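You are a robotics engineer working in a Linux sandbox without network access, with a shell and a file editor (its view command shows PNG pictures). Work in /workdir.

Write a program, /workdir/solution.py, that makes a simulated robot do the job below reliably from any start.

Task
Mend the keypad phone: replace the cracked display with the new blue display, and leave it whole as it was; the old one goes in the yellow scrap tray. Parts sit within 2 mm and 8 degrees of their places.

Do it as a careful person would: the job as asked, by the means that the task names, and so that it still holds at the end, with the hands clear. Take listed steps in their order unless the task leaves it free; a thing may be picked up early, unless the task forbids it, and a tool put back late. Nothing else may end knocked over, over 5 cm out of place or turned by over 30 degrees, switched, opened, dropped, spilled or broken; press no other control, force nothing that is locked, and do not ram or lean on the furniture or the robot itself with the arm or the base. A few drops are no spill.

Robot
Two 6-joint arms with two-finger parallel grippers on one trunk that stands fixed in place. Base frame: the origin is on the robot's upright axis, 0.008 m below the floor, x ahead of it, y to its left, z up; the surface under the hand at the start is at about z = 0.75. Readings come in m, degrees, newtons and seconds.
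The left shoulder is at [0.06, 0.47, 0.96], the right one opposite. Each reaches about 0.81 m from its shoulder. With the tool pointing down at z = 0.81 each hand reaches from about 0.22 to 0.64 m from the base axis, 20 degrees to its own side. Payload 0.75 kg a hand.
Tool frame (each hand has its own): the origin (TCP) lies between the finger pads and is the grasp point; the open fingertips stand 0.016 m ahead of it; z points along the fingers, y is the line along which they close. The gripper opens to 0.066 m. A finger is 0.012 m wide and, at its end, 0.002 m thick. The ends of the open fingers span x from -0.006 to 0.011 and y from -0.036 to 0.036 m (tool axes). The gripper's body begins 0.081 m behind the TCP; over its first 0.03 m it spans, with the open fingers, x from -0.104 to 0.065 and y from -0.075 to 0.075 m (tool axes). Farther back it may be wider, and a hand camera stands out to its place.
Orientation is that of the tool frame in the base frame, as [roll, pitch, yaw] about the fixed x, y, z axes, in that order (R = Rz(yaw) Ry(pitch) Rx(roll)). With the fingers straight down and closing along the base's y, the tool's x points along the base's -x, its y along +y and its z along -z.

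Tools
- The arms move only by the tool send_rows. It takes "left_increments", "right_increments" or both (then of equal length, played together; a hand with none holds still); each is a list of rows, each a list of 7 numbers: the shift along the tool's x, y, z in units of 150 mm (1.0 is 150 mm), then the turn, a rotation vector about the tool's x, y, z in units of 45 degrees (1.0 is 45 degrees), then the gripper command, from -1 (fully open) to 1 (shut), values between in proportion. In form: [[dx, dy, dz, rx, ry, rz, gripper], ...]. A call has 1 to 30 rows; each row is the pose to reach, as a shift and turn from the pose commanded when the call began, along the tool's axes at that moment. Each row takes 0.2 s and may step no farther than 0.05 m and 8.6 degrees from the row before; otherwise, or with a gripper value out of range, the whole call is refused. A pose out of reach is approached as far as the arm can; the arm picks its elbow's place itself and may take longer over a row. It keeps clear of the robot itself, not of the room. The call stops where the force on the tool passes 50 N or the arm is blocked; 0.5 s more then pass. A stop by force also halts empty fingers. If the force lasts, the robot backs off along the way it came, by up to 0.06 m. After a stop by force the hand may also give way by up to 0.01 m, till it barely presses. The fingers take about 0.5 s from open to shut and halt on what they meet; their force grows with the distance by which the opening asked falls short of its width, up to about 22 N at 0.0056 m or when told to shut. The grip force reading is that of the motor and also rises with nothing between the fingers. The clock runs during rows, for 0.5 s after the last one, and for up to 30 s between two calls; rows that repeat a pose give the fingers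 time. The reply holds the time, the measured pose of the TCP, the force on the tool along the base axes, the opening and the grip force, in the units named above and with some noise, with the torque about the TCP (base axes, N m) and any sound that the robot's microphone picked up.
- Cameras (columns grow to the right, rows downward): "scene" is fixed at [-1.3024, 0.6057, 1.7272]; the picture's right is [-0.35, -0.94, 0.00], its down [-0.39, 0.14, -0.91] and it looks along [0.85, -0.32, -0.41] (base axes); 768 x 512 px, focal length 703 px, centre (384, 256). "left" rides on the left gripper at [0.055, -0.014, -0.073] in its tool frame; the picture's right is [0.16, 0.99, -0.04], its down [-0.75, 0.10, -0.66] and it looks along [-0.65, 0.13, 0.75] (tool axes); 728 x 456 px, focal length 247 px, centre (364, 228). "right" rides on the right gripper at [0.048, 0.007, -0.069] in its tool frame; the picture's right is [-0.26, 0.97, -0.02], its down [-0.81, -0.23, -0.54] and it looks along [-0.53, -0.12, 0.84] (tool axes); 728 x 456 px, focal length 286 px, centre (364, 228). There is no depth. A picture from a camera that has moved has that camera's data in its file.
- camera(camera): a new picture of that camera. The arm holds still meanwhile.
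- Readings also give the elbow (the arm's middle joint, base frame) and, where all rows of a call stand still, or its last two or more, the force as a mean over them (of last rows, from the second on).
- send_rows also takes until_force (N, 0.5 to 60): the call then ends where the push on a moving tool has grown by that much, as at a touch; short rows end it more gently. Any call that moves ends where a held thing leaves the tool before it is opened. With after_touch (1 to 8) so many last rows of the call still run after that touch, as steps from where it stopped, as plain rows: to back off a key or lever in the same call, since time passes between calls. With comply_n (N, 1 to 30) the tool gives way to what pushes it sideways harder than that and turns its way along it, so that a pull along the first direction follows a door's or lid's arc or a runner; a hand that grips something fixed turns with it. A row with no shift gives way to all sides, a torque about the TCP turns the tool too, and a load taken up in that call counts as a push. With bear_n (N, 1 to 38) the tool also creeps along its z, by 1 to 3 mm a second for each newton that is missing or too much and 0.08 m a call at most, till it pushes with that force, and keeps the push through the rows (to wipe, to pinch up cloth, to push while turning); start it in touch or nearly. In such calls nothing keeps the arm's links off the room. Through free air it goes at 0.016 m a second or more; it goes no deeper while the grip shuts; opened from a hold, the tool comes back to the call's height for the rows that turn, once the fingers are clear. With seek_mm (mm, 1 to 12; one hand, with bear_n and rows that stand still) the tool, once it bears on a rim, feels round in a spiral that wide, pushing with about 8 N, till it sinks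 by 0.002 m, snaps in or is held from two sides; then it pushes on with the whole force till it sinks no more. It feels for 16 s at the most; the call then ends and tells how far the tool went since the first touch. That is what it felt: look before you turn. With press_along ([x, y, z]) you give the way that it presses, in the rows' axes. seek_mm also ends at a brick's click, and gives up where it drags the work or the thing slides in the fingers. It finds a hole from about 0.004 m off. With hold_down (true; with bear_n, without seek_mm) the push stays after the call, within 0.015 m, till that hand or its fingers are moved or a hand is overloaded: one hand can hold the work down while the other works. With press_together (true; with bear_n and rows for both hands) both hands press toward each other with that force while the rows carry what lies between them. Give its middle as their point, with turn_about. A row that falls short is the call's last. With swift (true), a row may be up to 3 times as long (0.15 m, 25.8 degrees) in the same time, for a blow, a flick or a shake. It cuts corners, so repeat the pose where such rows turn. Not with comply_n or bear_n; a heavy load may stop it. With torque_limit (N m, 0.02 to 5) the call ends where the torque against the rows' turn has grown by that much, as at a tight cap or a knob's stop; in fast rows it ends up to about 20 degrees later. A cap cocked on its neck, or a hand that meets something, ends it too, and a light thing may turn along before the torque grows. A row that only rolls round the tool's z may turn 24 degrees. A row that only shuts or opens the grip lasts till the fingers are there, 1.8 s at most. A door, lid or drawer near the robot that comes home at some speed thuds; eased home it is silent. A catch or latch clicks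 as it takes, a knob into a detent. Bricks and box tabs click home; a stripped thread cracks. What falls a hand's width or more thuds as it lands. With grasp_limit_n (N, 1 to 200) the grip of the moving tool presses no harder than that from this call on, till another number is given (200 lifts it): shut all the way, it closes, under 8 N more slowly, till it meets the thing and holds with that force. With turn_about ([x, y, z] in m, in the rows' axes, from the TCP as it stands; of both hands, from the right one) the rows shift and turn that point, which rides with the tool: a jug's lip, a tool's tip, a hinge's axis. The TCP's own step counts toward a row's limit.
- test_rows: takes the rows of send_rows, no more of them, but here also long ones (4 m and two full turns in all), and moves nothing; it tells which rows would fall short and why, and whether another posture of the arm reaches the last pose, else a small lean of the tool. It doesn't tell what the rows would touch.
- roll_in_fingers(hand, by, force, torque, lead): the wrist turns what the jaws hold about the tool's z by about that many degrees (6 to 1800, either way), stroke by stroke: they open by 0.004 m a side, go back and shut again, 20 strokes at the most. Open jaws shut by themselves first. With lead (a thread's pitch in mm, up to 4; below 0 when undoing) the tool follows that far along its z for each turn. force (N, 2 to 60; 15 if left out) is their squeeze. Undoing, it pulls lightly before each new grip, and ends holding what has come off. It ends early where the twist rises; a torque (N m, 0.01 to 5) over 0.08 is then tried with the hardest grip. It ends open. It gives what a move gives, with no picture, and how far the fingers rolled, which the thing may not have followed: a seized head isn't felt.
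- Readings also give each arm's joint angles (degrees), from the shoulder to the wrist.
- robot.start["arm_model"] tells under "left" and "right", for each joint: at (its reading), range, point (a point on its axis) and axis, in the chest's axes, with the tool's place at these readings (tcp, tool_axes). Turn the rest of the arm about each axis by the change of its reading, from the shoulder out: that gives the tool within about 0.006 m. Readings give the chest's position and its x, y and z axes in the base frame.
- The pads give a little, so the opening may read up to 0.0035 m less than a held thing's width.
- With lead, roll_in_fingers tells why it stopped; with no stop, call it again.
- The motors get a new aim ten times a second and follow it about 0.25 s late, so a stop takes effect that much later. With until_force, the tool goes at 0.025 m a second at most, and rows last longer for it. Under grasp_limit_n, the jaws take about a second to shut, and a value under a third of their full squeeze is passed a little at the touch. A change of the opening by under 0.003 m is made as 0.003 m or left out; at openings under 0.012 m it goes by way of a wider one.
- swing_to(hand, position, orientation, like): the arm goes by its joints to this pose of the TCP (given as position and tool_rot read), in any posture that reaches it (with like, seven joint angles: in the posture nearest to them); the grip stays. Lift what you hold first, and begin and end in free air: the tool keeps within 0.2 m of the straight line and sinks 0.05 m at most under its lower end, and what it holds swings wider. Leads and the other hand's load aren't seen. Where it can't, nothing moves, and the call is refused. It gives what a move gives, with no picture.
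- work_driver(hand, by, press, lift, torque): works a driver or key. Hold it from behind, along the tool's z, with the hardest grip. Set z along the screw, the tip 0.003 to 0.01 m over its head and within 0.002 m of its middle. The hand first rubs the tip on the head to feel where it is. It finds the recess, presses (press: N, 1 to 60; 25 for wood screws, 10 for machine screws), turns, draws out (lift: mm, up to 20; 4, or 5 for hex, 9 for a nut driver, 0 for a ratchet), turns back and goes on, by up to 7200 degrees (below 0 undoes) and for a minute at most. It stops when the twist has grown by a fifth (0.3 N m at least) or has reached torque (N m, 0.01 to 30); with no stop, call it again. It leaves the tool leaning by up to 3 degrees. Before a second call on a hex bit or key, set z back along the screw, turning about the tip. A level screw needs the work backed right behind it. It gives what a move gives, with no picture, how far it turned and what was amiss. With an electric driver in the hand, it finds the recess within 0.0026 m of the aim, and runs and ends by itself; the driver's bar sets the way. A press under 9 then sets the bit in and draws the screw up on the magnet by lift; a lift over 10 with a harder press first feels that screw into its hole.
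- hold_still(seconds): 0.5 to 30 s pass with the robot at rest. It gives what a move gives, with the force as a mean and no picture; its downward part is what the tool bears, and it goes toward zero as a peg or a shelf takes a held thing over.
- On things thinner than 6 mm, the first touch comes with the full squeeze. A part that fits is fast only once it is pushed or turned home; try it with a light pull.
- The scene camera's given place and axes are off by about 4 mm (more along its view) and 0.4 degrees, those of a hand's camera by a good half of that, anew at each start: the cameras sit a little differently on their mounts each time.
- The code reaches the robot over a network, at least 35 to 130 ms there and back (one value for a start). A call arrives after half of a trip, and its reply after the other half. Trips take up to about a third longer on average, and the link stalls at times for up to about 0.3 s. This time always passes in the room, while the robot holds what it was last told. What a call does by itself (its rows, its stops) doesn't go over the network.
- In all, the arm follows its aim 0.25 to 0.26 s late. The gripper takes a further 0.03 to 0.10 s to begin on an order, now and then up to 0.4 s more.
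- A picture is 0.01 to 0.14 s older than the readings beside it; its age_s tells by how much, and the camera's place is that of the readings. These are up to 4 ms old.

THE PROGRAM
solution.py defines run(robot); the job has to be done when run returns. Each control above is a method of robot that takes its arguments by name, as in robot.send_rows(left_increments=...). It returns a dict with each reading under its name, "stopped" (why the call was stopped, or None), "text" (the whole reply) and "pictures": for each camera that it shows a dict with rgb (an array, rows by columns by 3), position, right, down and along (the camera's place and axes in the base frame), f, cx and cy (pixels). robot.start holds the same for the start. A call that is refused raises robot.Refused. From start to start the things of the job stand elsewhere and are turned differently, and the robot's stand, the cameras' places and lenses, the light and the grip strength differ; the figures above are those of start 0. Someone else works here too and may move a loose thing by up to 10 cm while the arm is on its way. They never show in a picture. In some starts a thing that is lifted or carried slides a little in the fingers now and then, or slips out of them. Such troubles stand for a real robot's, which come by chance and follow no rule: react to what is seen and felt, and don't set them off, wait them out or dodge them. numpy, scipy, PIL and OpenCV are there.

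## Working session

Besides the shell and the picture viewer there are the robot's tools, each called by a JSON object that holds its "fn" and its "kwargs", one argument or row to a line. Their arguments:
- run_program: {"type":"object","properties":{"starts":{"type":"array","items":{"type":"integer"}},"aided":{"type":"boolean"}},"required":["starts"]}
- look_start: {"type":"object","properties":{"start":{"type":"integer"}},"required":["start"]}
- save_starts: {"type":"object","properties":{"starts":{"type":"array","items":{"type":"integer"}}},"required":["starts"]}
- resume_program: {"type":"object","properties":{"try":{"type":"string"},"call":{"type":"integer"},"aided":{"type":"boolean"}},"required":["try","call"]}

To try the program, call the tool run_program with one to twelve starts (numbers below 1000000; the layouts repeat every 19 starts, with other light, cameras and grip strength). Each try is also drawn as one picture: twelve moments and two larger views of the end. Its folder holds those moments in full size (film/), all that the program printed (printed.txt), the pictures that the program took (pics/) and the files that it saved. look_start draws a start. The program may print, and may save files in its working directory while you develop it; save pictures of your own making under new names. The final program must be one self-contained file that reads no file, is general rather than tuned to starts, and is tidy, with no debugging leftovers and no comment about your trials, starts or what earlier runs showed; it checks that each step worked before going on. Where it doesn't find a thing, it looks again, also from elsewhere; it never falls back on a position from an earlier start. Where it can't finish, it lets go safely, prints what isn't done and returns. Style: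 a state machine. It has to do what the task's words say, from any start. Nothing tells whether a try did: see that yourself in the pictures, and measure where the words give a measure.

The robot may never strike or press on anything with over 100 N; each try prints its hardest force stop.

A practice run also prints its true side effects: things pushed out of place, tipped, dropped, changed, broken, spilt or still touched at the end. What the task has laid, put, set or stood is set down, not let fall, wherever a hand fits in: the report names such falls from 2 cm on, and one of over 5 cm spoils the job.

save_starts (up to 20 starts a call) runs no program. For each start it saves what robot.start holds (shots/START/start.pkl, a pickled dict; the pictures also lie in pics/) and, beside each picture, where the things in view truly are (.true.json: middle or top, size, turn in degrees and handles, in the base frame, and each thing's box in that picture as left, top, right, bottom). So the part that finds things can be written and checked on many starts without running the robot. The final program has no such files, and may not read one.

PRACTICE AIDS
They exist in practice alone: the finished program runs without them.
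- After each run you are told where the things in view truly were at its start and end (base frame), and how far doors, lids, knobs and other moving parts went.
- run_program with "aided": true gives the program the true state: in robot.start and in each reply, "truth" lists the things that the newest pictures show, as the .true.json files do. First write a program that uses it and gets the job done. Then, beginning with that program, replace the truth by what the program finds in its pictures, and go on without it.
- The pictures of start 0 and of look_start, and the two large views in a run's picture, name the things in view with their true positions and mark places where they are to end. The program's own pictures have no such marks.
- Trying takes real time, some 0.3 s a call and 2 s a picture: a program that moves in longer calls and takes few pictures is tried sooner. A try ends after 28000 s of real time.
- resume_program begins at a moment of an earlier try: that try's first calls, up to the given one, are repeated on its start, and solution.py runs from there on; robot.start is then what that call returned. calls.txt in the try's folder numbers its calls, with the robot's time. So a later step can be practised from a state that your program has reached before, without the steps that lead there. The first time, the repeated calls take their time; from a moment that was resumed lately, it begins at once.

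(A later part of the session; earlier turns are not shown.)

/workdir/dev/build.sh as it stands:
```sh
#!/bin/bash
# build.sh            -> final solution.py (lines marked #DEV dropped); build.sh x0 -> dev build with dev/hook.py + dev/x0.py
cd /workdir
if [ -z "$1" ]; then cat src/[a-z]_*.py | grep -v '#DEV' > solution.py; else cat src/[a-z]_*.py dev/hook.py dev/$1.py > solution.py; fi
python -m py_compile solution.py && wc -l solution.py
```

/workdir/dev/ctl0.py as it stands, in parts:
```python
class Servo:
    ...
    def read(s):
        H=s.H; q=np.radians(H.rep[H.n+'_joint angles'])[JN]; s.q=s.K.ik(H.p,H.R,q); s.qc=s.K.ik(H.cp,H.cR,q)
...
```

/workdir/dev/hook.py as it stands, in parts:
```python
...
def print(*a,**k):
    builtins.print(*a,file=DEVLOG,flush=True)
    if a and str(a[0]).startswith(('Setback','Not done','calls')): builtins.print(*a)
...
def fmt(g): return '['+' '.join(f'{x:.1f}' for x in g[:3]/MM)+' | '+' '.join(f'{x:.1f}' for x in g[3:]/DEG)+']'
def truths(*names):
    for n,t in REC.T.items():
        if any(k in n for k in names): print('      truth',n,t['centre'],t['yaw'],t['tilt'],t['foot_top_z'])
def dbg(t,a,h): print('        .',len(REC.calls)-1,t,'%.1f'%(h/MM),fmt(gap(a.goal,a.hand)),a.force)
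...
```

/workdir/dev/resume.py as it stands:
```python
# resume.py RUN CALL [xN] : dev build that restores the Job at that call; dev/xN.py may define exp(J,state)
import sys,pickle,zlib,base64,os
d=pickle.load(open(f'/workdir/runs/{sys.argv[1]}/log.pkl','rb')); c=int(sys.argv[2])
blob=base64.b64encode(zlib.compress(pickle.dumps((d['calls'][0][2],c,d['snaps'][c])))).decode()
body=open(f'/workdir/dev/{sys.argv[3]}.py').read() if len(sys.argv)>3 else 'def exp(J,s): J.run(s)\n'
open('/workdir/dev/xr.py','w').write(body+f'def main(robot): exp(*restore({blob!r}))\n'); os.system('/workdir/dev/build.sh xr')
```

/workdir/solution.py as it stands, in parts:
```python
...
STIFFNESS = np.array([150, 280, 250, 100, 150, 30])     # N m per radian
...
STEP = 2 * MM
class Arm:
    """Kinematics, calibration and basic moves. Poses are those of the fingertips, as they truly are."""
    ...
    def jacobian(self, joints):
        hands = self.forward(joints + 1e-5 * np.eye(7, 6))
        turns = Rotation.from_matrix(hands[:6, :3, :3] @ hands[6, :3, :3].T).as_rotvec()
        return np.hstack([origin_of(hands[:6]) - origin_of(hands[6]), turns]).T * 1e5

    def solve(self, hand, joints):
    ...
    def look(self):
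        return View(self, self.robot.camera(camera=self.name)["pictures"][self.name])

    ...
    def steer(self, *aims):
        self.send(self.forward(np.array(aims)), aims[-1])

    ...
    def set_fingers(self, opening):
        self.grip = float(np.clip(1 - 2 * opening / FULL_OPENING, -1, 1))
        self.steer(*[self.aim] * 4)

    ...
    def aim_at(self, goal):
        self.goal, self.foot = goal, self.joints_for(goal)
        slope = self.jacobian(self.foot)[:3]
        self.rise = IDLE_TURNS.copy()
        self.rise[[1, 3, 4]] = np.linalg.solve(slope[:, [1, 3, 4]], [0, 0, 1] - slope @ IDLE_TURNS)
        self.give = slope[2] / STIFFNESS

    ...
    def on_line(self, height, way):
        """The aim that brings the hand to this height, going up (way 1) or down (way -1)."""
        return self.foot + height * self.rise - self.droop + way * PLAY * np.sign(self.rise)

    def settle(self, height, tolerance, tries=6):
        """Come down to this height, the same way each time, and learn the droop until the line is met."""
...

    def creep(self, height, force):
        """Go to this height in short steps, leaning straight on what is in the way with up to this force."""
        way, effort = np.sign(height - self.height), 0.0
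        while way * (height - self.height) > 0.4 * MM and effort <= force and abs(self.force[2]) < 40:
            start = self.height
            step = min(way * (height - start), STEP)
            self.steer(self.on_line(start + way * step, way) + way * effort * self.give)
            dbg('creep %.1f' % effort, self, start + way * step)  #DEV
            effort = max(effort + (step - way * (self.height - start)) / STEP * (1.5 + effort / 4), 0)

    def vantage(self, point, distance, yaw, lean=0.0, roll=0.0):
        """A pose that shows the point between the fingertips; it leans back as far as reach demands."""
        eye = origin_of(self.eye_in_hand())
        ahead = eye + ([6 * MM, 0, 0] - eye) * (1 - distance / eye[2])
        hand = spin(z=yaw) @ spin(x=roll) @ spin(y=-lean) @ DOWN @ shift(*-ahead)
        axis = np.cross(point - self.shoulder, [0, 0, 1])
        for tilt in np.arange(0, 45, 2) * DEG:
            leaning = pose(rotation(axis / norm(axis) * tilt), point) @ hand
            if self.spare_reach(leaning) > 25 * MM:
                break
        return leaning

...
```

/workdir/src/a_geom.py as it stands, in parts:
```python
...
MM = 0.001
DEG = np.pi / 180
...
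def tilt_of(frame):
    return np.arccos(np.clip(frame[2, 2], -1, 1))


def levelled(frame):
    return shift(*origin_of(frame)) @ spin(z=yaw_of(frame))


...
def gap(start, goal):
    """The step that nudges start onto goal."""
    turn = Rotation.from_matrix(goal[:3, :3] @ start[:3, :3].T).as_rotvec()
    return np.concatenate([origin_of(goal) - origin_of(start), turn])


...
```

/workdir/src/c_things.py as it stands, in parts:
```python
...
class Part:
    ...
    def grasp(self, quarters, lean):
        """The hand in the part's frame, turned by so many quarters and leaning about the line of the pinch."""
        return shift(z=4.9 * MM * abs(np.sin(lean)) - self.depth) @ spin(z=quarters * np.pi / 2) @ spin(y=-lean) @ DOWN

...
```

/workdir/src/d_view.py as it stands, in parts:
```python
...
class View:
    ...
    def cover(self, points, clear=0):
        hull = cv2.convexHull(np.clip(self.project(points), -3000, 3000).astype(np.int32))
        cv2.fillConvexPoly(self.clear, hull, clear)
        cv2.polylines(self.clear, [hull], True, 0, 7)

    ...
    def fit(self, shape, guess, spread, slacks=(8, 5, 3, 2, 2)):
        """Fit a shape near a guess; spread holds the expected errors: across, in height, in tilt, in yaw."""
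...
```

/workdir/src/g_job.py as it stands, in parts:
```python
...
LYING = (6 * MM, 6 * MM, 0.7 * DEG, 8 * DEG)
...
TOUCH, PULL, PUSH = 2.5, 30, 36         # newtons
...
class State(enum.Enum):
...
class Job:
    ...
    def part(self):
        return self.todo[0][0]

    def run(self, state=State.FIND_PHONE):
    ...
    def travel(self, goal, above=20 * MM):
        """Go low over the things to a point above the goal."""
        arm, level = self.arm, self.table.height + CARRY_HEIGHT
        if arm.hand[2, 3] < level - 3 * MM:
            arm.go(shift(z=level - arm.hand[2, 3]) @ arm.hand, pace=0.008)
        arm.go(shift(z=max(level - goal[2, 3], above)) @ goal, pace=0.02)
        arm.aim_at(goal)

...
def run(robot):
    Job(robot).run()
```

{"fn": "run_program", "kwargs": {
  "starts": [3,5,6,7,8,9],
  "aided": true
}}

```text
start 3: the program ran to its end; ended at 106 s after 77 calls; force stops 0; side effects: kp cover is still touched; picture: runs/018_start3/film.png
truly, at the start (base frame, m): new blue display middle [0.397, -0.268, 0.699], turned -62.0 degrees; white keypad middle [0.409, -0.084, 0.705], turned -96.0 degrees; keypad phone body middle [0.437, -0.087, 0.698], turned -96.0 degrees; red front cover middle [0.437, -0.087, 0.705], turned -96.0 degrees; cracked display middle [0.457, -0.09, 0.703], turned -96.0 degrees; scrap top [0.494, 0.075, 0.689], turned -98.0 degrees; spare part board middle [0.397, -0.265, 0.691], turned -85.0 degrees; yellow scrap tray middle [0.494, 0.075, 0.695], turned -98.0 degrees; brass thumb nut middle [0.379, 0.289, 0.698], turned -103.0 degrees; yellow screen adapter middle [0.446, 0.274, 0.7], turned -103.0 degrees; leaflet middle [0.687, -0.082, 0.802], turned -99.0 degrees; blue processor board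 middle [0.518, 0.258, 0.698], turned -103.0 degrees; fixture parts board middle [0.454, 0.308, 0.691], turned -103.0 degrees; brass thumb nut middle [0.393, 0.355, 0.698], turned -103.0 degrees; red power adapter middle [0.461, 0.34, 0.7], turned -103.0 degrees; green radio board middle [0.532, 0.324, 0.698], turned -103.0 degrees
truly, at the end (base frame, m): new blue display middle [0.397, -0.268, 0.699], turned -62.0 degrees; white keypad middle [0.409, -0.084, 0.713], turned -96.0 degrees; keypad phone body middle [0.437, -0.087, 0.705], turned -96.0 degrees; steel display clamp middle [0.46, -0.089, 0.712], turned -96.0 degrees; red front cover middle [0.437, -0.087, 0.713], turned -96.0 degrees; cracked display middle [0.457, -0.089, 0.711], turned -96.0 degrees; scrap top [0.494, 0.075, 0.689], turned -98.0 degrees; yellow scrap tray middle [0.494, 0.075, 0.695], turned -98.0 degrees; spare part board middle [0.397, -0.265, 0.691], turned -85.0 degrees; leaflet middle [0.687, -0.082, 0.802], turned -99.0 degrees; brass thumb nut middle [0.393, 0.355, 0.698], turned -103.0 degrees; brass thumb nut middle [0.379, 0.289, 0.698], turned -103.0 degrees; red power adapter middle [0.461, 0.34, 0.7], turned -103.0 degrees; yellow screen adapter middle [0.446, 0.274, 0.7], turned -103.0 degrees; fixture parts board middle [0.454, 0.308, 0.691], turned -103.0 degrees; green radio board middle [0.532, 0.324, 0.698], turned -103.0 degrees
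calls 78 pictures 26 real s 80

start 5: the program ran to its end; ended at 113 s after 83 calls; force stops 0; side effects: kp cover is still touched; picture: runs/018_start5/film.png
truly, at the start (base frame, m): new blue display middle [0.442, -0.316, 0.77], turned -106.0 degrees; white keypad middle [0.388, -0.109, 0.779], turned -92.0 degrees; keypad phone body middle [0.419, -0.11, 0.771], turned -92.0 degrees; steel display clamp middle [0.444, -0.11, 0.778], turned -92.0 degrees; red front cover middle [0.419, -0.11, 0.78], turned -92.0 degrees; cracked display middle [0.441, -0.11, 0.777], turned -92.0 degrees; scrap top [0.473, 0.061, 0.758], turned -75.0 degrees; spare part board middle [0.447, -0.315, 0.761], turned -111.0 degrees; leaflet middle [0.643, -0.206, 0.899], turned -91.0 degrees; yellow scrap tray middle [0.473, 0.061, 0.766], turned -75.0 degrees; brass thumb nut middle [0.364, 0.277, 0.769], turned -89.0 degrees; yellow screen adapter middle [0.442, 0.278, 0.772], turned -89.0 degrees; brass thumb nut middle [0.362, 0.357, 0.769], turned -89.0 degrees; fixture parts board middle [0.441, 0.319, 0.761], turned -89.0 degrees; blue processor board middle [0.525, 0.28, 0.769], turned -89.0 degrees
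truly, at the end (base frame, m): new blue display middle [0.442, -0.316, 0.77], turned -106.0 degrees; gold mesh receiver middle [0.471, -0.111, 0.78], turned -92.0 degrees; white keypad middle [0.388, -0.109, 0.779], turned -92.0 degrees; keypad phone body middle [0.419, -0.11, 0.771], turned -92.0 degrees; steel display clamp middle [0.444, -0.11, 0.778], turned -92.0 degrees; red front cover middle [0.42, -0.109, 0.79], turned -92.0 degrees; cracked display middle [0.441, -0.11, 0.777], turned -92.0 degrees; scrap top [0.473, 0.061, 0.758], turned -75.0 degrees; yellow scrap tray middle [0.473, 0.061, 0.766], turned -75.0 degrees; spare part board middle [0.447, -0.315, 0.761], turned -111.0 degrees; leaflet middle [0.643, -0.206, 0.899], turned -91.0 degrees; brass thumb nut middle [0.362, 0.357, 0.769], turned -89.0 degrees; brass thumb nut middle [0.364, 0.277, 0.769], turned -89.0 degrees; red power adapter middle [0.441, 0.358, 0.772], turned -89.0 degrees; yellow screen adapter middle [0.442, 0.278, 0.772], turned -89.0 degrees; fixture parts board middle [0.441, 0.319, 0.761], turned -89.0 degrees
calls 84 pictures 29 real s 78

start 6: the program ran to its end; ended at 114 s after 78 calls; force stops 0; side effects: kp cover is still touched; picture: runs/018_start6/film.png
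truly, at the start (base frame, m): new blue display middle [0.333, -0.042, 0.676], turned -117.0 degrees; white keypad middle [0.334, 0.093, 0.682], turned -88.0 degrees; keypad phone body middle [0.362, 0.094, 0.674], turned -88.0 degrees; steel display clamp middle [0.385, 0.095, 0.681], turned -88.0 degrees; red front cover middle [0.362, 0.094, 0.683], turned -88.0 degrees; cracked display middle [0.383, 0.095, 0.68], turned -88.0 degrees; scrap top [0.366, 0.276, 0.665], turned -85.0 degrees; leaflet middle [0.544, -0.025, 0.786], turned -88.0 degrees; spare part board middle [0.339, -0.043, 0.667], turned -102.0 degrees; yellow scrap tray middle [0.366, 0.276, 0.672], turned -85.0 degrees; blue processor board middle [0.385, 0.481, 0.675], turned -88.0 degrees; yellow screen adapter middle [0.314, 0.479, 0.676], turned -88.0 degrees; fixture parts board middle [0.312, 0.515, 0.667], turned -88.0 degrees; green radio board middle [0.383, 0.553, 0.675], turned -88.0 degrees; red power adapter middle [0.311, 0.55, 0.676], turned -88.0 degrees
truly, at the end (base frame, m): new blue display middle [0.333, -0.042, 0.676], turned -117.0 degrees; gold mesh receiver middle [0.409, 0.096, 0.682], turned -88.0 degrees; white keypad middle [0.335, 0.094, 0.682], turned -88.0 degrees; keypad phone body middle [0.362, 0.094, 0.674], turned -88.0 degrees; steel display clamp middle [0.385, 0.095, 0.681], turned -88.0 degrees; red front cover middle [0.363, 0.094, 0.691], turned -88.0 degrees; cracked display middle [0.383, 0.095, 0.68], turned -88.0 degrees; scrap top [0.366, 0.276, 0.665], turned -85.0 degrees; spare part board middle [0.339, -0.043, 0.667], turned -102.0 degrees; yellow scrap tray middle [0.366, 0.276, 0.672], turned -85.0 degrees; leaflet middle [0.544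, -0.025, 0.786], turned -88.0 degrees; blue processor board middle [0.385, 0.481, 0.675], turned -88.0 degrees; fixture parts board middle [0.312, 0.515, 0.667], turned -88.0 degrees
calls 79 pictures 28 real s 84

start 7: the program ran to its end; ended at 95 s after 71 calls; force stops 0; side effects: kp cover is still touched; picture: runs/018_start7/film.png
truly, at the start (base frame, m): new blue display middle [0.404, -0.278, 0.714], turned 137.0 degrees; white keypad middle [0.444, -0.082, 0.72], turned -89.0 degrees; keypad phone body middle [0.472, -0.082, 0.713], turned -89.0 degrees; steel display clamp middle [0.495, -0.082, 0.719], turned -89.0 degrees; red front cover middle [0.472, -0.082, 0.72], turned -89.0 degrees; cracked display middle [0.492, -0.082, 0.718], turned -89.0 degrees; scrap top [0.488, 0.056, 0.703], turned -100.0 degrees; yellow scrap tray middle [0.488, 0.056, 0.71], turned -100.0 degrees; brass thumb nut middle [0.387, 0.255, 0.714], turned -88.0 degrees; yellow screen adapter middle [0.461, 0.257, 0.715], turned -88.0 degrees; spare part board middle [0.408, -0.282, 0.705], turned -55.0 degrees; blue processor board middle [0.539, 0.259, 0.714], turned -88.0 degrees; fixture parts board middle [0.46, 0.296, 0.706], turned -88.0 degrees; brass thumb nut middle [0.384, 0.331, 0.714], turned -88.0 degrees; red power adapter middle [0.459, 0.334, 0.715], turned -88.0 degrees; green radio board middle [0.536, 0.336, 0.714], turned -88.0 degrees
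truly, at the end (base frame, m): new blue display middle [0.404, -0.278, 0.714], turned 137.0 degrees; gold mesh receiver middle [0.519, -0.081, 0.72], turned -89.0 degrees; white keypad middle [0.444, -0.082, 0.72], turned -89.0 degrees; keypad phone body middle [0.472, -0.082, 0.713], turned -89.0 degrees; steel display clamp middle [0.495, -0.082, 0.719], turned -89.0 degrees; red front cover middle [0.473, -0.081, 0.729], turned -89.0 degrees; cracked display middle [0.492, -0.082, 0.718], turned -89.0 degrees; scrap top [0.488, 0.056, 0.703], turned -100.0 degrees; yellow scrap tray middle [0.488, 0.056, 0.71], turned -100.0 degrees; spare part board middle [0.408, -0.282, 0.705], turned -55.0 degrees; brass thumb nut middle [0.384, 0.331, 0.714], turned -88.0 degrees; brass thumb nut middle [0.387, 0.255, 0.714], turned -88.0 degrees; red power adapter middle [0.459, 0.334, 0.715], turned -88.0 degrees; leaflet middle [0.744, -0.014, 0.817], turned -88.0 degrees; yellow screen adapter middle [0.461, 0.257, 0.715], turned -88.0 degrees; fixture parts board middle [0.46, 0.296, 0.706], turned -88.0 degrees
calls 72 pictures 26 real s 66

start 8: the program ran to its end; ended at 108 s after 85 calls; force stops 0; side effects: kp cover is still touched; picture: runs/018_start8/film.png
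truly, at the start (base frame, m): new blue display middle [0.455, -0.248, 0.731], turned 53.0 degrees; white keypad middle [0.379, -0.068, 0.74], turned -93.0 degrees; keypad phone body middle [0.41, -0.07, 0.732], turned -93.0 degrees; steel display clamp middle [0.435, -0.071, 0.74], turned -93.0 degrees; red front cover middle [0.41, -0.07, 0.741], turned -93.0 degrees; cracked display middle [0.432, -0.071, 0.738], turned -93.0 degrees; scrap top [0.436, 0.105, 0.72], turned -108.0 degrees; spare part board middle [0.457, -0.246, 0.722], turned -133.0 degrees; yellow scrap tray middle [0.436, 0.105, 0.727], turned -108.0 degrees; brass thumb nut middle [0.347, 0.355, 0.731], turned -72.0 degrees; leaflet middle [0.735, -0.018, 0.863], turned -94.0 degrees
truly, at the end (base frame, m): new blue display middle [0.455, -0.248, 0.731], turned 53.0 degrees; gold mesh receiver middle [0.461, -0.072, 0.741], turned -93.0 degrees; white keypad middle [0.379, -0.068, 0.74], turned -93.0 degrees; keypad phone body middle [0.41, -0.07, 0.732], turned -93.0 degrees; steel display clamp middle [0.435, -0.071, 0.74], turned -93.0 degrees; red front cover middle [0.41, -0.071, 0.751], turned -93.0 degrees; cracked display middle [0.432, -0.071, 0.738], turned -93.0 degrees; scrap top [0.436, 0.105, 0.72], turned -108.0 degrees; yellow scrap tray middle [0.436, 0.105, 0.727], turned -108.0 degrees; spare part board middle [0.457, -0.246, 0.722], turned -133.0 degrees; brass thumb nut middle [0.347, 0.355, 0.731], turned -72.0 degrees; brass thumb nut middle [0.323, 0.427, 0.731], turned -72.0 degrees; yellow screen adapter middle [0.42, 0.379, 0.733], turned -72.0 degrees; red power adapter middle [0.396, 0.451, 0.733], turned -72.0 degrees; fixture parts board middle [0.407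, 0.416, 0.722], turned -72.0 degrees; leaflet middle [0.735, -0.018, 0.863], turned -94.0 degrees
calls 86 pictures 27 real s 79

start 9: the program ran to its end; ended at 126 s after 100 calls; force stops 0; side effects: kp cover is still touched; picture: runs/018_start9/film.png
truly, at the start (base frame, m): new blue display middle [0.415, -0.138, 0.719], turned 141.0 degrees; white keypad middle [0.399, 0.03, 0.725], turned -86.0 degrees; keypad phone body middle [0.427, 0.032, 0.717], turned -86.0 degrees; steel display clamp middle [0.45, 0.034, 0.724], turned -86.0 degrees; red front cover middle [0.427, 0.032, 0.726], turned -86.0 degrees; cracked display middle [0.448, 0.034, 0.723], turned -86.0 degrees; scrap top [0.456, 0.225, 0.707], turned -66.0 degrees; spare part board middle [0.415, -0.141, 0.71], turned -43.0 degrees; yellow scrap tray middle [0.456, 0.225, 0.714], turned -66.0 degrees; blue processor board middle [0.428, 0.417, 0.718], turned -101.0 degrees; yellow screen adapter middle [0.349, 0.433, 0.72], turned -101.0 degrees; brass thumb nut middle [0.275, 0.447, 0.718], turned -101.0 degrees; fixture parts board middle [0.357, 0.469, 0.71], turned -101.0 degrees; leaflet middle [0.683, 0.137, 0.832], turned -88.0 degrees; green radio board middle [0.441, 0.487, 0.718], turned -101.0 degrees; red power adapter middle [0.363, 0.502, 0.72], turned -101.0 degrees
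truly, at the end (base frame, m): new blue display middle [0.415, -0.138, 0.719], turned 141.0 degrees; gold mesh receiver middle [0.475, 0.036, 0.725], turned -86.0 degrees; white keypad middle [0.399, 0.03, 0.725], turned -86.0 degrees; keypad phone body middle [0.427, 0.032, 0.717], turned -86.0 degrees; steel display clamp middle [0.45, 0.034, 0.724], turned -86.0 degrees; red front cover middle [0.424, 0.035, 0.732], turned -86.0 degrees; cracked display middle [0.448, 0.034, 0.723], turned -86.0 degrees; scrap top [0.456, 0.225, 0.707], turned -66.0 degrees; spare part board middle [0.415, -0.141, 0.71], turned -43.0 degrees; yellow scrap tray middle [0.456, 0.225, 0.714], turned -66.0 degrees; leaflet middle [0.683, 0.137, 0.832], turned -88.0 degrees; fixture parts board middle [0.357, 0.469, 0.71], turned -101.0 degrees
calls 101 pictures 26 real s 86
```

```bash
cd /workdir; for s in 3 5 6 7 8 9; do echo == $s; grep -E 'Setback|width' runs/018_start$s/dev.txt; grep -m1 'pull' runs/018_start$s/dev.txt; grep 'heard' -B3 -A2 runs/018_start$s/dev.txt; done
```

```text
== 3
    width 46.2 for 46.6 [-0.6 -0.4 -1.4 | 0.0 0.1 -0.1]
   pull -3.0 [-0.1 0.0 0.1 | -0.2 -0.2 -0.0] [-0.2 -0.5 -4.2]
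    width 46.2 for 46.6 [-0.6 -0.4 -1.4 | 0.0 0.1 -0.1]
   pull -3.0 [-0.1 0.0 0.1 | -0.2 -0.2 -0.0] [-0.2 -0.5 -4.2]
   pull -2.0 [-0.1 0.1 0.2 | -0.2 -0.2 -0.0] [ 1.1  1.6 -5.4]
      #70 heard pop stopped None
   pull -1.0 [0.2 -0.1 0.2 | -0.3 -0.3 -0.0] [ 0.5  0.2 -1.6]
        . 71 creep 0.0 2.2 [-0.2 -0.3 1.5 | -0.4 -0.1 -0.0] [-0.4  0.6 -2.5]
== 5
    width 50.8 for 51.3 [0.5 -0.2 -1.4 | -0.1 0.2 -0.1]
   pull -3.0 [-0.4 -0.1 1.3 | -0.2 0.2 0.0] [-0.4 -0.4 -0.1]
        . 74 creep 0.5 3.3 [0.6 -0.5 2.5 | -0.2 0.1 -0.0] [-0.8 -1.1  0.8]
        . 75 creep 0.0 0.5 [-0.3 -1.6 -0.9 | -0.5 0.4 -0.1] [-1.7 -2.2  1.5]
    width 50.8 for 51.3 [0.5 -0.2 -1.4 | -0.1 0.2 -0.1]
      #77 heard pop stopped None
   pull -3.0 [-0.4 -0.1 1.3 | -0.2 0.2 0.0] [-0.4 -0.4 -0.1]
        . 78 creep 0.0 3.3 [-0.2 -0.3 1.8 | -0.4 0.0 -0.0] [ 1.9  3.4 -1.6]
== 6
    width 45.8 for 45.7 [0.1 0.1 0.2 | -0.0 -0.1 -0.1]
   pull -3.0 [-0.2 -0.1 -0.0 | 0.0 0.0 0.0] [ 2.5 -4.6 -2.8]
    width 45.8 for 45.7 [0.1 0.1 0.2 | -0.0 -0.1 -0.1]
   pull -3.0 [-0.2 -0.1 -0.0 | 0.0 0.0 0.0] [ 2.5 -4.6 -2.8]
   pull -2.0 [-0.2 -0.1 -0.0 | 0.0 0.0 0.0] [ 1.9 -2.  -5. ]
      #71 heard pop stopped None
   pull -1.0 [-0.4 0.1 0.1 | 0.1 0.0 -0.0] [-1.1  1.1 -1. ]
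        . 72 creep 0.0 2.1 [0.0 -0.8 2.5 | 0.2 -0.3 -0.1] [ 0.4 -0.7 -2. ]
== 7
    width 45.4 for 45.6 [-0.3 0.0 -0.8 | 0.1 0.1 0.0]
   pull -3.0 [-0.2 -0.1 0.1 | 0.0 -0.0 0.1] [-0.6 -1.1 -4.1]
        . 63 creep 1.2 0.2 [0.1 1.5 0.4 | 0.2 -0.3 0.3] [-2. -1.  1.]
    width 45.4 for 45.6 [-0.3 0.0 -0.8 | 0.1 0.1 0.0]
   pull -3.0 [-0.2 -0.1 0.1 | 0.0 -0.0 0.1] [-0.6 -1.1 -4.1]
      #66 heard pop stopped None
   pull -2.0 [0.1 0.4 1.2 | 0.0 0.0 0.0] [ 2.   2.4 -1.3]
        . 67 creep 0.0 3.2 [0.2 0.0 1.4 | -0.3 -0.1 -0.0] [ 1.3  0.6 -3.2]
== 8
    width 50.4 for 50.7 [0.6 -0.4 -0.8 | -0.2 -0.2 0.1]
   pull -3.0 [-0.1 0.0 0.1 | -0.1 -0.1 -0.0] [ 0.9  1.5 -0.8]
   pull 4.0 [-0.2 0.0 0.1 | -0.1 -0.2 -0.0] [ 3.2  3.6 -9.7]
   pull 5.0 [-0.2 0.1 0.2 | -0.2 -0.2 -0.0] [  3.1   4.2 -10.4]
   pull 6.0 [-0.1 0.1 0.2 | -0.2 -0.3 -0.0] [ 1.5  2.2 -8.5]
      #80 heard pop stopped None
   pull 7.0 [2.3 1.9 6.6 | 0.2 -0.8 0.0] [ 2.5  1.6 -1.3]
        . 81 creep 0.0 8.6 [2.2 0.1 8.7 | -0.3 -0.8 0.2] [ 4.1  4.7 -2.6]
== 9
    width 46.8 for 47.1 [-1.3 0.1 -0.4 | 0.3 0.1 -0.3]
   pull -3.0 [-0.2 0.7 0.3 | 0.4 -0.1 0.2] [-1.8  0.1 -2.4]
        . 64 creep 1.2 4.9 [-0.1 0.1 5.2 | 0.3 -0.1 0.0] [ 0.3 -1.2  0. ]
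        . 65 creep 1.5 3.2 [-0.5 0.9 2.6 | 0.4 0.0 -0.1] [-1.1  1.3  1.3]
        . 66 creep 0.9 0.6 [-1.0 1.3 -0.1 | 0.5 0.1 -0.0] [-0.8  0.8  1.7]
      #67 heard pop stopped None
    width 46.8 for 47.1 [-1.3 0.1 -0.4 | 0.3 0.1 -0.3]
   pull -3.0 [-0.2 0.7 0.3 | 0.4 -0.1 0.2] [-1.8  0.1 -2.4]
```

```bash
cd /workdir && cat > dev/x5.py <<'E'
MODE='twist'
_creep=Arm.creep
def creep(self,height,force):
    if force==PULL and JJ.part.clicks:
        self.sounds.clear(); S=self.jacobian(self.joints); ax=self.goal[:3,:3]
        for k in range(1,9):
          for sg in (1,-1):
            w={'twist':np.r_[0,0,0,0,0,0.15],'y':np.r_[ax[:,1]*1.5,0,0,0],'x':np.r_[ax[:,0]*2,0,0,0]}[MODE]*k*sg
            self.steer(self.on_line(0,0)+S.T@w/STIFFNESS); print('   ',MODE,k*sg,fmt(gap(self.goal,self.hand)),self.force,REC.calls[-1][2][self.name+'_torque'],self.opening)
          if len(self.sounds)>1: break
        self.steer(self.on_line(0,0)); self.look(); truths('body',JJ.part.name[-5:])
    _creep(self,height,force)
Arm.creep=creep
def STOP(J,s):
    if s is State.PARK: J.arm.look(); truths('body',J.part.name[-5:]); return J.part is J.clamp or J.setbacks
def exp(J,s):
    global JJ; JJ=J; J.cover.depth*=5/6.5; J.run(s)
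E
grep -n '^#' runs/018_start3/dev.txt; python dev/resume.py 018_start3 53 x5
```

```text
1:#0 FIND_PHONE front cover
2:#1 CALIBRATE front cover
5:#37 SURVEY front cover
7:#51 PLAN front cover
9:#53 TAKE front cover
31:#76 PARK front cover
1197 solution.py
```

{"fn": "resume_program", "kwargs": {
  "try": "018_start3",
  "call": 53,
  "aided": true
}}

```text
start 3: the program ran to its end; ended at 133 s after 50 calls; force stops 0; side effects: kp cover is still touched; picture: runs/019_start3/film.png
truly, at the start (base frame, m): new blue display middle [0.397, -0.268, 0.699], turned -62.0 degrees; white keypad middle [0.409, -0.084, 0.705], turned -96.0 degrees; keypad phone body middle [0.437, -0.087, 0.698], turned -96.0 degrees; red front cover middle [0.437, -0.087, 0.705], turned -96.0 degrees; cracked display middle [0.457, -0.09, 0.703], turned -96.0 degrees; scrap top [0.494, 0.075, 0.689], turned -98.0 degrees; spare part board middle [0.397, -0.265, 0.691], turned -85.0 degrees; yellow scrap tray middle [0.494, 0.075, 0.695], turned -98.0 degrees; brass thumb nut middle [0.379, 0.289, 0.698], turned -103.0 degrees; yellow screen adapter middle [0.446, 0.274, 0.7], turned -103.0 degrees; leaflet middle [0.687, -0.082, 0.802], turned -99.0 degrees; blue processor board middle [0.518, 0.258, 0.698], turned -103.0 degrees; fixture parts board middle [0.454, 0.308, 0.691], turned -103.0 degrees; brass thumb nut middle [0.393, 0.355, 0.698], turned -103.0 degrees; red power adapter middle [0.461, 0.34, 0.7], turned -103.0 degrees; green radio board middle [0.532, 0.324, 0.698], turned -103.0 degrees
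truly, at the end (base frame, m): new blue display middle [0.397, -0.268, 0.699], turned -62.0 degrees; white keypad middle [0.309, -0.18, 0.716], turned -90.0 degrees; keypad phone body middle [0.337, -0.18, 0.709], turned -90.0 degrees; steel display clamp middle [0.36, -0.18, 0.715], turned -90.0 degrees; red front cover middle [0.337, -0.18, 0.716], turned -90.0 degrees; cracked display middle [0.358, -0.18, 0.714], turned -90.0 degrees; scrap top [0.494, 0.075, 0.689], turned -98.0 degrees; spare part board middle [0.397, -0.265, 0.691], turned -85.0 degrees; brass thumb nut middle [0.393, 0.355, 0.698], turned -103.0 degrees; brass thumb nut middle [0.379, 0.289, 0.698], turned -103.0 degrees; red power adapter middle [0.461, 0.34, 0.7], turned -103.0 degrees; yellow scrap tray middle [0.494, 0.075, 0.695], turned -98.0 degrees; yellow screen adapter middle [0.446, 0.274, 0.7], turned -103.0 degrees; fixture parts board middle [0.454, 0.308, 0.691], turned -103.0 degrees; green radio board middle [0.532, 0.324, 0.698], turned -103.0 degrees; blue processor board middle [0.518, 0.258, 0.698], turned -103.0 degrees
Setback: something is in the way of the front cover
calls 104 pictures 5 real s 44
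```

```bash
cd /workdir && grep -v '^        \.' runs/019_start3/dev.txt
```

```text
#53 TAKE front cover
    #56 take [0.2 0.0 0.7 | -0.1 0.3 -0.0] view 0.78 match 0.94
    #63 take [-0.4 -0.1 -0.2 | -0.2 0.4 -0.0] view 0.81 match 0.94
    width 46.2 for 46.6 [-0.3 -0.4 -1.6 | -0.2 0.1 0.0]
    twist 1 [-0.2 -0.0 0.2 | -0.0 0.0 -0.0] [ 0.3  0.3 -0.1] [-0.14, 0.05, -0.02] 0.0462
    twist -1 [-0.2 0.0 0.2 | -0.0 0.0 -0.1] [-1.8 -0.1 -0.1] [-0.03, 0.0, 0.0] 0.0462
    twist 2 [-0.2 -0.0 0.2 | -0.0 0.0 -0.0] [-1.6 -3.3 -0.1] [0.02, -0.05, -0.01] 0.0462
    twist -2 [-0.2 0.0 0.2 | -0.0 0.0 -0.1] [-2.1 -1.4  1. ] [-0.04, -0.01, 0.08] 0.0462
    twist 3 [-0.2 0.0 0.2 | -0.0 0.0 -0.0] [-1.9 -0.8  0.1] [-0.05, -0.03, -0.11] 0.0462
    twist -3 [-0.2 0.0 0.2 | -0.0 0.0 -0.2] [-1.6 -2.7 -0.2] [0.0, -0.01, 0.18] 0.0462
    twist 4 [-0.2 0.1 0.2 | -0.1 -0.1 -0.0] [-0.5 -0.2 -0.4] [-0.03, 0.24, -0.22] 0.0462
    twist -4 [-0.2 -0.0 0.2 | -0.1 -0.1 -0.2] [-3.4 -3.3  1.2] [0.1, 0.02, 0.12] 0.0462
    twist 5 [-0.2 0.1 0.2 | -0.1 -0.1 -0.0] [ 1.3 -0.4  1.2] [-0.05, 0.09, -0.14] 0.0462
    twist -5 [-0.2 -0.0 0.2 | -0.1 -0.1 -0.2] [-0.3 -0.3 -0.1] [0.01, 0.09, 0.21] 0.0462
    twist 6 [-0.2 0.1 0.2 | -0.1 -0.1 0.1] [0.1 1.2 1.5] [-0.02, 0.25, -0.25] 0.0462
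    twist -6 [-0.2 -0.0 0.2 | -0.1 -0.1 -0.2] [-1.9 -1.3  1. ] [-0.01, 0.05, 0.3] 0.0462
    twist 7 [-0.2 0.1 0.1 | -0.1 -0.1 0.1] [-0.6  1.3  2. ] [-0.06, 0.28, -0.37] 0.0462
    twist -7 [-0.2 -0.0 0.2 | -0.1 0.0 -0.2] [-1.2 -1.  -0.8] [-0.14, -0.25, 0.37] 0.0462
    twist 8 [-0.1 0.1 0.1 | -0.1 -0.1 0.1] [1.  2.2 2. ] [-0.14, 0.26, -0.39] 0.0462
    twist -8 [-0.2 -0.0 0.2 | -0.1 0.0 -0.2] [ 0.5  1.8 -1.2] [-0.12, -0.2, 0.41] 0.0462
      truth keypad phone body [0.437, -0.087, 0.698] -96.0 0 [0.694, 0.702]
      truth red front cover [0.437, -0.087, 0.705] -96.0 0 [0.702, 0.709]
      #87 heard pop stopped None
#93 PARK front cover
      truth keypad phone body [0.438, -0.087, 0.706] -96.0 1 [0.702, 0.711]
      truth red front cover [0.438, -0.087, 0.714] -96.0 1 [0.71, 0.718]
    spot [ 332.   -176.    691.65] yaw 0 cost 1.2 margin 16
    touch [0.9 0.0 8.7 | -0.8 0.1 -0.1] [-0.8 -0.4  6.2]
Setback: something is in the way of the front cover
#101 RECOVER front cover
#102 PARK front cover
      truth keypad phone body [0.337, -0.18, 0.709] -90.0 1 [0.704, 0.713]
      truth red front cover [0.337, -0.18, 0.716] -90.0 1 [0.712, 0.721]
calls 104 pictures 5 real s 44
```

```bash
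cd /workdir && cat > dev/x5.py <<'E'
MODES=['y','x','roll']
_creep=Arm.creep
def creep(self,height,force):
    if force==PULL and JJ.part.clicks:
        self.sounds.clear(); S=self.jacobian(self.joints); ax=self.goal[:3,:3]
        for MODE in MODES:
         for k in range(1,7):
          if len(self.sounds)>1: break
          for sg in (1,-1):
            w={'roll':np.r_[0,0,0,ax[:,0]*0.25],'y':np.r_[ax[:,1]*2,0,0,0],'x':np.r_[ax[:,0]*2,0,0,0]}[MODE]*k*sg
            self.steer(self.on_line(0,0)+S.T@w/STIFFNESS); print('   ',MODE,k*sg,fmt(gap(self.goal,self.hand)),self.force,REC.calls[-1][2][self.name+'_torque'],self.opening)
        self.steer(self.on_line(0,0)); self.look(); truths('body',JJ.part.name[-5:])
    _creep(self,height,force)
Arm.creep=creep
def STOP(J,s):
    if s is State.PARK: J.arm.look(); truths('body',J.part.name[-5:]); return True
def exp(J,s):
    global JJ; JJ=J; J.cover.depth*=5/6.5; J.run(s)
E
python dev/resume.py 018_start3 53 x5
```

```text
1198 solution.py
```

{"fn": "resume_program", "kwargs": {
  "try": "018_start3",
  "call": 53,
  "aided": true
}}

```text
start 3: the program ran to its end; ended at 108 s after 30 calls; force stops 0; side effects: kp cover is still touched; picture: runs/020_start3/film.png
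truly, at the start (base frame, m): new blue display middle [0.397, -0.268, 0.699], turned -62.0 degrees; white keypad middle [0.409, -0.084, 0.705], turned -96.0 degrees; keypad phone body middle [0.437, -0.087, 0.698], turned -96.0 degrees; red front cover middle [0.437, -0.087, 0.705], turned -96.0 degrees; cracked display middle [0.457, -0.09, 0.703], turned -96.0 degrees; scrap top [0.494, 0.075, 0.689], turned -98.0 degrees; spare part board middle [0.397, -0.265, 0.691], turned -85.0 degrees; yellow scrap tray middle [0.494, 0.075, 0.695], turned -98.0 degrees; brass thumb nut middle [0.379, 0.289, 0.698], turned -103.0 degrees; yellow screen adapter middle [0.446, 0.274, 0.7], turned -103.0 degrees; leaflet middle [0.687, -0.082, 0.802], turned -99.0 degrees; blue processor board middle [0.518, 0.258, 0.698], turned -103.0 degrees; fixture parts board middle [0.454, 0.308, 0.691], turned -103.0 degrees; brass thumb nut middle [0.393, 0.355, 0.698], turned -103.0 degrees; red power adapter middle [0.461, 0.34, 0.7], turned -103.0 degrees; green radio board middle [0.532, 0.324, 0.698], turned -103.0 degrees
truly, at the end (base frame, m): new blue display middle [0.397, -0.268, 0.699], turned -62.0 degrees; gold mesh receiver middle [0.484, -0.092, 0.705], turned -96.0 degrees; white keypad middle [0.409, -0.084, 0.705], turned -96.0 degrees; keypad phone body middle [0.437, -0.087, 0.698], turned -96.0 degrees; steel display clamp middle [0.46, -0.09, 0.704], turned -96.0 degrees; red front cover middle [0.438, -0.088, 0.713], turned -96.0 degrees; cracked display middle [0.457, -0.089, 0.703], turned -96.0 degrees; scrap top [0.494, 0.075, 0.689], turned -98.0 degrees; yellow scrap tray middle [0.494, 0.075, 0.695], turned -98.0 degrees; spare part board middle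 [0.397, -0.265, 0.691], turned -85.0 degrees; leaflet middle [0.687, -0.082, 0.802], turned -99.0 degrees; brass thumb nut middle [0.393, 0.355, 0.698], turned -103.0 degrees; brass thumb nut middle [0.379, 0.289, 0.698], turned -103.0 degrees; red power adapter middle [0.461, 0.34, 0.7], turned -103.0 degrees; yellow screen adapter middle [0.446, 0.274, 0.7], turned -103.0 degrees; fixture parts board middle [0.454, 0.308, 0.691], turned -103.0 degrees
calls 84 pictures 4 real s 21
```

```bash
cd /workdir && grep -v '^        \.' runs/020_start3/dev.txt
```

```text
#53 TAKE front cover
    #56 take [0.2 0.0 0.7 | -0.1 0.4 -0.0] view 0.78 match 0.94
    #61 take [-0.0 0.0 -0.5 | -0.1 0.4 -0.0] view 0.80 match 0.94
    width 46.2 for 46.6 [-0.6 -0.3 -3.1 | 0.0 0.3 -0.3]
      #68 heard pop stopped None
    y 1 [-0.2 -0.1 0.1 | -0.1 0.0 0.0] [-2.2 -1.2 -0.5] [0.1, -0.05, 0.02] 0.0462
    y -1 [-0.1 -0.2 0.1 | -0.1 0.0 -0.0] [-0.2 -0.4 -1.4] [0.1, -0.09, 0.0] 0.0462
    y 2 [-0.1 0.1 0.2 | -0.0 0.0 0.0] [-1.  -2.6 -0.9] [-0.04, -0.07, 0.04] 0.0462
    y -2 [0.1 -0.3 0.2 | 0.0 -0.0 -0.0] [-1.6  1.3 -1.1] [0.21, -0.11, 0.06] 0.0462
    y 3 [-0.0 0.3 0.7 | 0.0 0.0 0.0] [-3.1 -5.4  2.9] [-0.16, 0.05, 0.0] 0.0462
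      #73 heard snap stopped None
    y -3 [0.1 -0.3 -0.0 | -0.0 -0.1 -0.0] [4.7 8.3 3.8] [-0.34, 0.28, -0.01] 0.0462
      #74 heard pop stopped None
      truth keypad phone body [0.437, -0.087, 0.698] -96.0 0 [0.694, 0.702]
      truth red front cover [0.436, -0.088, 0.706] -97.0 0 [0.702, 0.709]
#82 PARK front cover
      truth keypad phone body [0.437, -0.087, 0.698] -96.0 0 [0.694, 0.702]
      truth red front cover [0.438, -0.088, 0.713] -96.0 1 [0.709, 0.717]
calls 84 pictures 4 real s 21
```

```bash
cd /workdir && python - <<'E'
s=open('src/e_arm.py').read()
a=s.index('    def creep('); b=s.index('    def vantage(')
s=s[:a]+'''    def creep(self, height, force):
        """Go to this height in short steps, leaning straight on what is in the way with up to this force."""
        way, effort = np.sign(height - self.height), 0.0
        while way * (height - self.height) > 0.6 * MM and effort < force + 5:
            start = self.height
            step = min(way * (height - start) / 2, STEP)
            self.steer(self.on_line(start + way * step, way) + way * effort * self.give)
            dbg('creep %.1f' % effort, self, start + way * step)  #DEV
            if way * (self.height - start) > 0.25 * MM:
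                effort *= 0.8
            elif -way * self.force[2] < force:
                effort += 0.6 + min(effort / 2, 2.5)
            else:
                break

'''+s[b:]
open('src/e_arm.py','w').write(s)
E
cat > dev/x5.py <<'E'
def exp(J,s):
    a=J.arm; p=J.cover; J.travel(p.frame@J.grasp,0.035)
    for mode,depth in TRIALS:
        a.set_fingers(J.width+0.014); p.depth=depth*MM; G=p.grasp(0,np.pi-tilt_of(J.grasp)); a.aim_at(p.frame@G); a.settle(0.010,0.6*MM,3)
        p.frame=levelled(a.look().fit(p.shape,p.frame,LYING).frame); a.aim_at(p.frame@G); a.creep(0,5); a.sounds.clear(); a.set_fingers(0); print(mode,depth,'shut',fmt(gap(a.goal,a.hand)),a.sounds)
        a.aim_at(a.hand); S=a.jacobian(a.joints); ax=p.frame[:3,:3]
        for k,sg in itertools.product(range(1,7),(1,-1)):
            if a.sounds: break
            w={'roll':np.r_[0,0,0,ax[:,0]*0.5],'pitch':np.r_[0,0,0,ax[:,1]*0.5],'y':np.r_[ax[:,1]*2.5,0,0,0],'x':np.r_[ax[:,0]*2.5,0,0,0]}[mode]*k*sg
            a.steer(a.on_line(0,0)+(np.linalg.solve(S,w*DEG) if mode in('roll','pitch') else S.T@w/STIFFNESS))
        print('   ',k*sg,fmt(gap(a.goal,a.hand)),a.force,a.sounds)
        a.creep(0.003,20); a.look(); print('    lifted',a.sounds,[REC.T[n]['foot_top_z'][0] for n in('keypad phone body','red front cover')]); a.sounds.clear()
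        a.creep(-0.003,30); print('    pressed',a.sounds,fmt(gap(a.goal,a.hand)),a.force)
TRIALS=[('y',4),('roll',4),('x',4),('pitch',4),('y',6.5),('roll',4),('roll',5)]
E
python dev/resume.py 018_start3 53 x5
```

```text
1199 solution.py
```

{"fn": "resume_program", "kwargs": {
  "try": "018_start3",
  "call": 53,
  "aided": true
}}

```text
start 3: the program ran to its end; ended at 178 s after 102 calls; force stops 0; side effects: kp cover is still touched; picture: runs/021_start3/film.png
truly, at the start (base frame, m): new blue display middle [0.397, -0.268, 0.699], turned -62.0 degrees; white keypad middle [0.409, -0.084, 0.705], turned -96.0 degrees; keypad phone body middle [0.437, -0.087, 0.698], turned -96.0 degrees; red front cover middle [0.437, -0.087, 0.705], turned -96.0 degrees; cracked display middle [0.457, -0.09, 0.703], turned -96.0 degrees; scrap top [0.494, 0.075, 0.689], turned -98.0 degrees; spare part board middle [0.397, -0.265, 0.691], turned -85.0 degrees; yellow scrap tray middle [0.494, 0.075, 0.695], turned -98.0 degrees; brass thumb nut middle [0.379, 0.289, 0.698], turned -103.0 degrees; yellow screen adapter middle [0.446, 0.274, 0.7], turned -103.0 degrees; leaflet middle [0.687, -0.082, 0.802], turned -99.0 degrees; blue processor board middle [0.518, 0.258, 0.698], turned -103.0 degrees; fixture parts board middle [0.454, 0.308, 0.691], turned -103.0 degrees; brass thumb nut middle [0.393, 0.355, 0.698], turned -103.0 degrees; red power adapter middle [0.461, 0.34, 0.7], turned -103.0 degrees; green radio board middle [0.532, 0.324, 0.698], turned -103.0 degrees
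truly, at the end (base frame, m): new blue display middle [0.397, -0.268, 0.699], turned -62.0 degrees; white keypad middle [0.409, -0.084, 0.705], turned -96.0 degrees; keypad phone body middle [0.437, -0.087, 0.698], turned -96.0 degrees; steel display clamp middle [0.46, -0.09, 0.704], turned -96.0 degrees; red front cover middle [0.437, -0.087, 0.705], turned -96.0 degrees; cracked display middle [0.457, -0.09, 0.703], turned -96.0 degrees; scrap top [0.494, 0.075, 0.689], turned -98.0 degrees; yellow scrap tray middle [0.494, 0.075, 0.695], turned -98.0 degrees; spare part board middle [0.397, -0.265, 0.691], turned -85.0 degrees; leaflet middle [0.687, -0.082, 0.802], turned -99.0 degrees; brass thumb nut middle [0.393, 0.355, 0.698], turned -103.0 degrees; brass thumb nut middle [0.379, 0.289, 0.698], turned -103.0 degrees; red power adapter middle [0.461, 0.34, 0.7], turned -103.0 degrees; yellow screen adapter middle [0.446, 0.274, 0.7], turned -103.0 degrees; fixture parts board middle [0.454, 0.308, 0.691], turned -103.0 degrees; green radio board middle [0.532, 0.324, 0.698], turned -103.0 degrees
^^^^^^^^^^^^^^^^^^^^^^^^^^^^^^^^^^^^^^^^^^^^^^^^^^^^^^^^^^^^^^^^^^^^^^^^^^^^^^^^^^^^^^^^^^^^^^^^^^^^^^^^^^^^^^^^^^^^^^^^^^^^^^^^^^^^^^^^^^^^^^^^^^^^^^^^^^^^^^^^^^^^^^^^^^^^^^^^^^^^^^^^^^^^^^^^^^^^^^^^^^^^^^^^^^^^^^^^^^^^^^^^^^^^^^^^^^^^^^^^^^^^^^^^^^^^^^^^^^^^^^^^^^^^^^^^^^^^^^^^^^^^^^^^^^^^^^^^^^^^^^^^^^^^^^^^^^^^^^^^^^^^^^^^^^^^^^^^^^^^^^^^^^^^^^^^^^^^^^^^^^^^^^^^^^^^^^^^^^^^^^^^^^^^^^^^^^^^^^^^^^^^^^^^^^^^^^^^^^^^^^^^^^^^^^^^^^^^^^^^^^^^^^^^^^^^^^^^^^^^^^^^^^^^^^^^^^^^^^^^^^^^^^^^^^^^^^^^^^^^^^^^^^^^^^^^^^^^^^^^^^^^^^^^^^^^^^^^^^^^^^^^^^^^^^^^^^^^^^^^^^^^^^^^^^^^^^^^^^^^^^^^^^^^^^^^^^^^^^^^^^^^^^^^^^^^^^^^^^^^^^^^^^^^^^^^^^^^^^^^^^^^^^^^^^^^^^^^^^^^^^^^^^^^^^^^^^^^^^^^^^^^^^^^^^^^^^^^^^^^^^^^^^^^^^^^^^^^^^^^^^^^^^^^^^^^^^^^^^^^^^^^^^^^^^^^^^^^^^^^^^^^^^^^^^^^^^^^^^^^^^^^^^^^^^^^^^^^^^^^^^^^^^^^^^^^^^^^^^^^^^^^^^^^^^^^^^^^^^^^^^^^^^^^^^^^^^^^^^^^^^^^^^^^^^^^^^^^^^^^^^^^^^^^^^^^^^^^^^^^^^^^^^^^^^^^^^^^^^^^^^^^^^^^^^^^^^^^^^^^^^^^^^^^^^^^^^^^^^^^^^^^^^^^^^^^^^^^^^^^^^^^^^^^^^^^^^^^^^^^^^^^^^^^^^^^^^^^^^^^^^^^^^^^^^^^^^^^^^^^^^^^^^^^^^^^^^^^^^^^^^^^^^^^^^^^^^^^^^^^^^^^^^^^^^^^^^^^^^^^^^^^^^^^^^^^^^^^^^^^^^^^^^^^^^^^^^^^^^^^^^^^^^^^^^^^^^^^^^^^^^^^^^^^^^^^^^^^^^^^^^^^^^^^^^^^^^^^^^^^^^^^^^^^^^^^^^^^^^^^^^^^^^^^^^^^^^^^^^^^^^^^^^^^^^^^^^^^^^^^^^^^^^^^^^^^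^^^^^^^^^^^^^^^^^^^^^^^^^^^^^^^^^^^^^^^^^^^^^^^^^^^^^^^^^^^^^^^^^^^^^^^^^^^^^^^^^^^^^^^^^^^^^^^^^^^^^^^^^^^^^^^^^^^^^^^^^^^^^^^^^^^^^^^^^^^^^^^^^^^^^^^^^^^^^^^^^^^^^^^^^^^^^^^^^^^^^^^^^^^^^^^^^^^^^^^^^^^^^^^^^^^^^^^^^^^^^^^^^^^^^^^^^^^^^^^^^^^^^^^^^^^^^^^^^^^^^^^^^^^^^^^^^^^^^^^^^^^^^^^^^^^^^^^^^^^^^^^^^^^^^^^^^^
  File "solution.py", line 1194, in exp
    a.steer(a.on_line(0,0)+(np.linalg.solve(S,w*DEG) if mode in('roll','pitch') else S.T@w/STIFFNESS))
    ~~~~~~~^^^^^^^^^^^^^^^^^^^^^^^^^^^^^^^^^^^^^^^^^^^^^^^^^^^^^^^^^^^^^^^^^^^^^^^^^^^^^^^^^^^^^^^^^^^
  File "solution.py", line 521, in steer
    self.send(self.forward(np.array(aims)), aims[-1])
    ~~~~~~~~~^^^^^^^^^^^^^^^^^^^^^^^^^^^^^^^^^^^^^^^^
  File "solution.py", line 509, in send
    reply = self.robot.send_rows(**{self.name + "_increments": rows.tolist()})
  File "solution.py", line 1130, in f
    rep=getattr(s.r,n)(**kw); s.calls.append((n,kw,s.slim(rep))); s.note(rep)
           ~~~~~~~~~~~~^^
Refused: row 1 steps farther than a row can; nothing moved
calls 155 pictures 5 real s 78
```

```bash
cd /workdir && awk '/heard/{print; getline; print; next} !/^        \./' runs/021_start3/dev.txt
```

```text
y 4 shut [0.8 -0.4 0.6 | -0.0 -0.1 0.1] []
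      #70 heard pop stopped None
    -2 [0.2 0.5 1.2 | -0.1 0.0 0.0] [-0.9 -3.3  1. ] ['pop']
    lifted ['pop'] [0.696, 0.705]
      #83 heard snap stopped None
        . 83 creep 1.5 -0.8 [-0.1 0.1 0.1 | -0.2 -0.1 -0.0] [ 0.  -1.6  7.7]
    pressed ['snap'] [-0.1 0.2 -0.3 | 0.1 -0.0 -0.2] [-1.8 -0.9 32.9]
      #96 heard pop stopped None
        . 97 settle 10.0 [0.4 -0.0 10.2 | -0.9 -0.1 0.2] [-0.5 -1.2  1.2]
roll 4 shut [0.1 -0.2 -0.6 | -0.1 0.1 0.1] []
      #108 heard snap stopped None
    -1 [0.0 0.0 -0.7 | 0.1 -0.1 -0.0] [-0.7 -0.5 -2. ] ['snap']
      #109 heard pop stopped None
        . 109 creep 0.0 1.1 [-0.3 -0.5 1.1 | -0.2 0.0 0.0] [-0.4  0.1 -2.1]
    lifted ['snap', 'pop'] [0.694, 0.706]
      #121 heard snap stopped None
        . 121 creep 2.9 -1.5 [-0.1 0.0 -1.1 | 0.1 -0.1 0.1] [-3.5 -2.   7.7]
    pressed ['snap'] [0.1 -0.1 -1.5 | 0.2 -0.0 -0.0] [-0.9 -1.  32.3]
x 4 shut [0.9 -0.4 -0.2 | 0.2 -0.0 0.0] []
calls 155 pictures 5 real s 78
```

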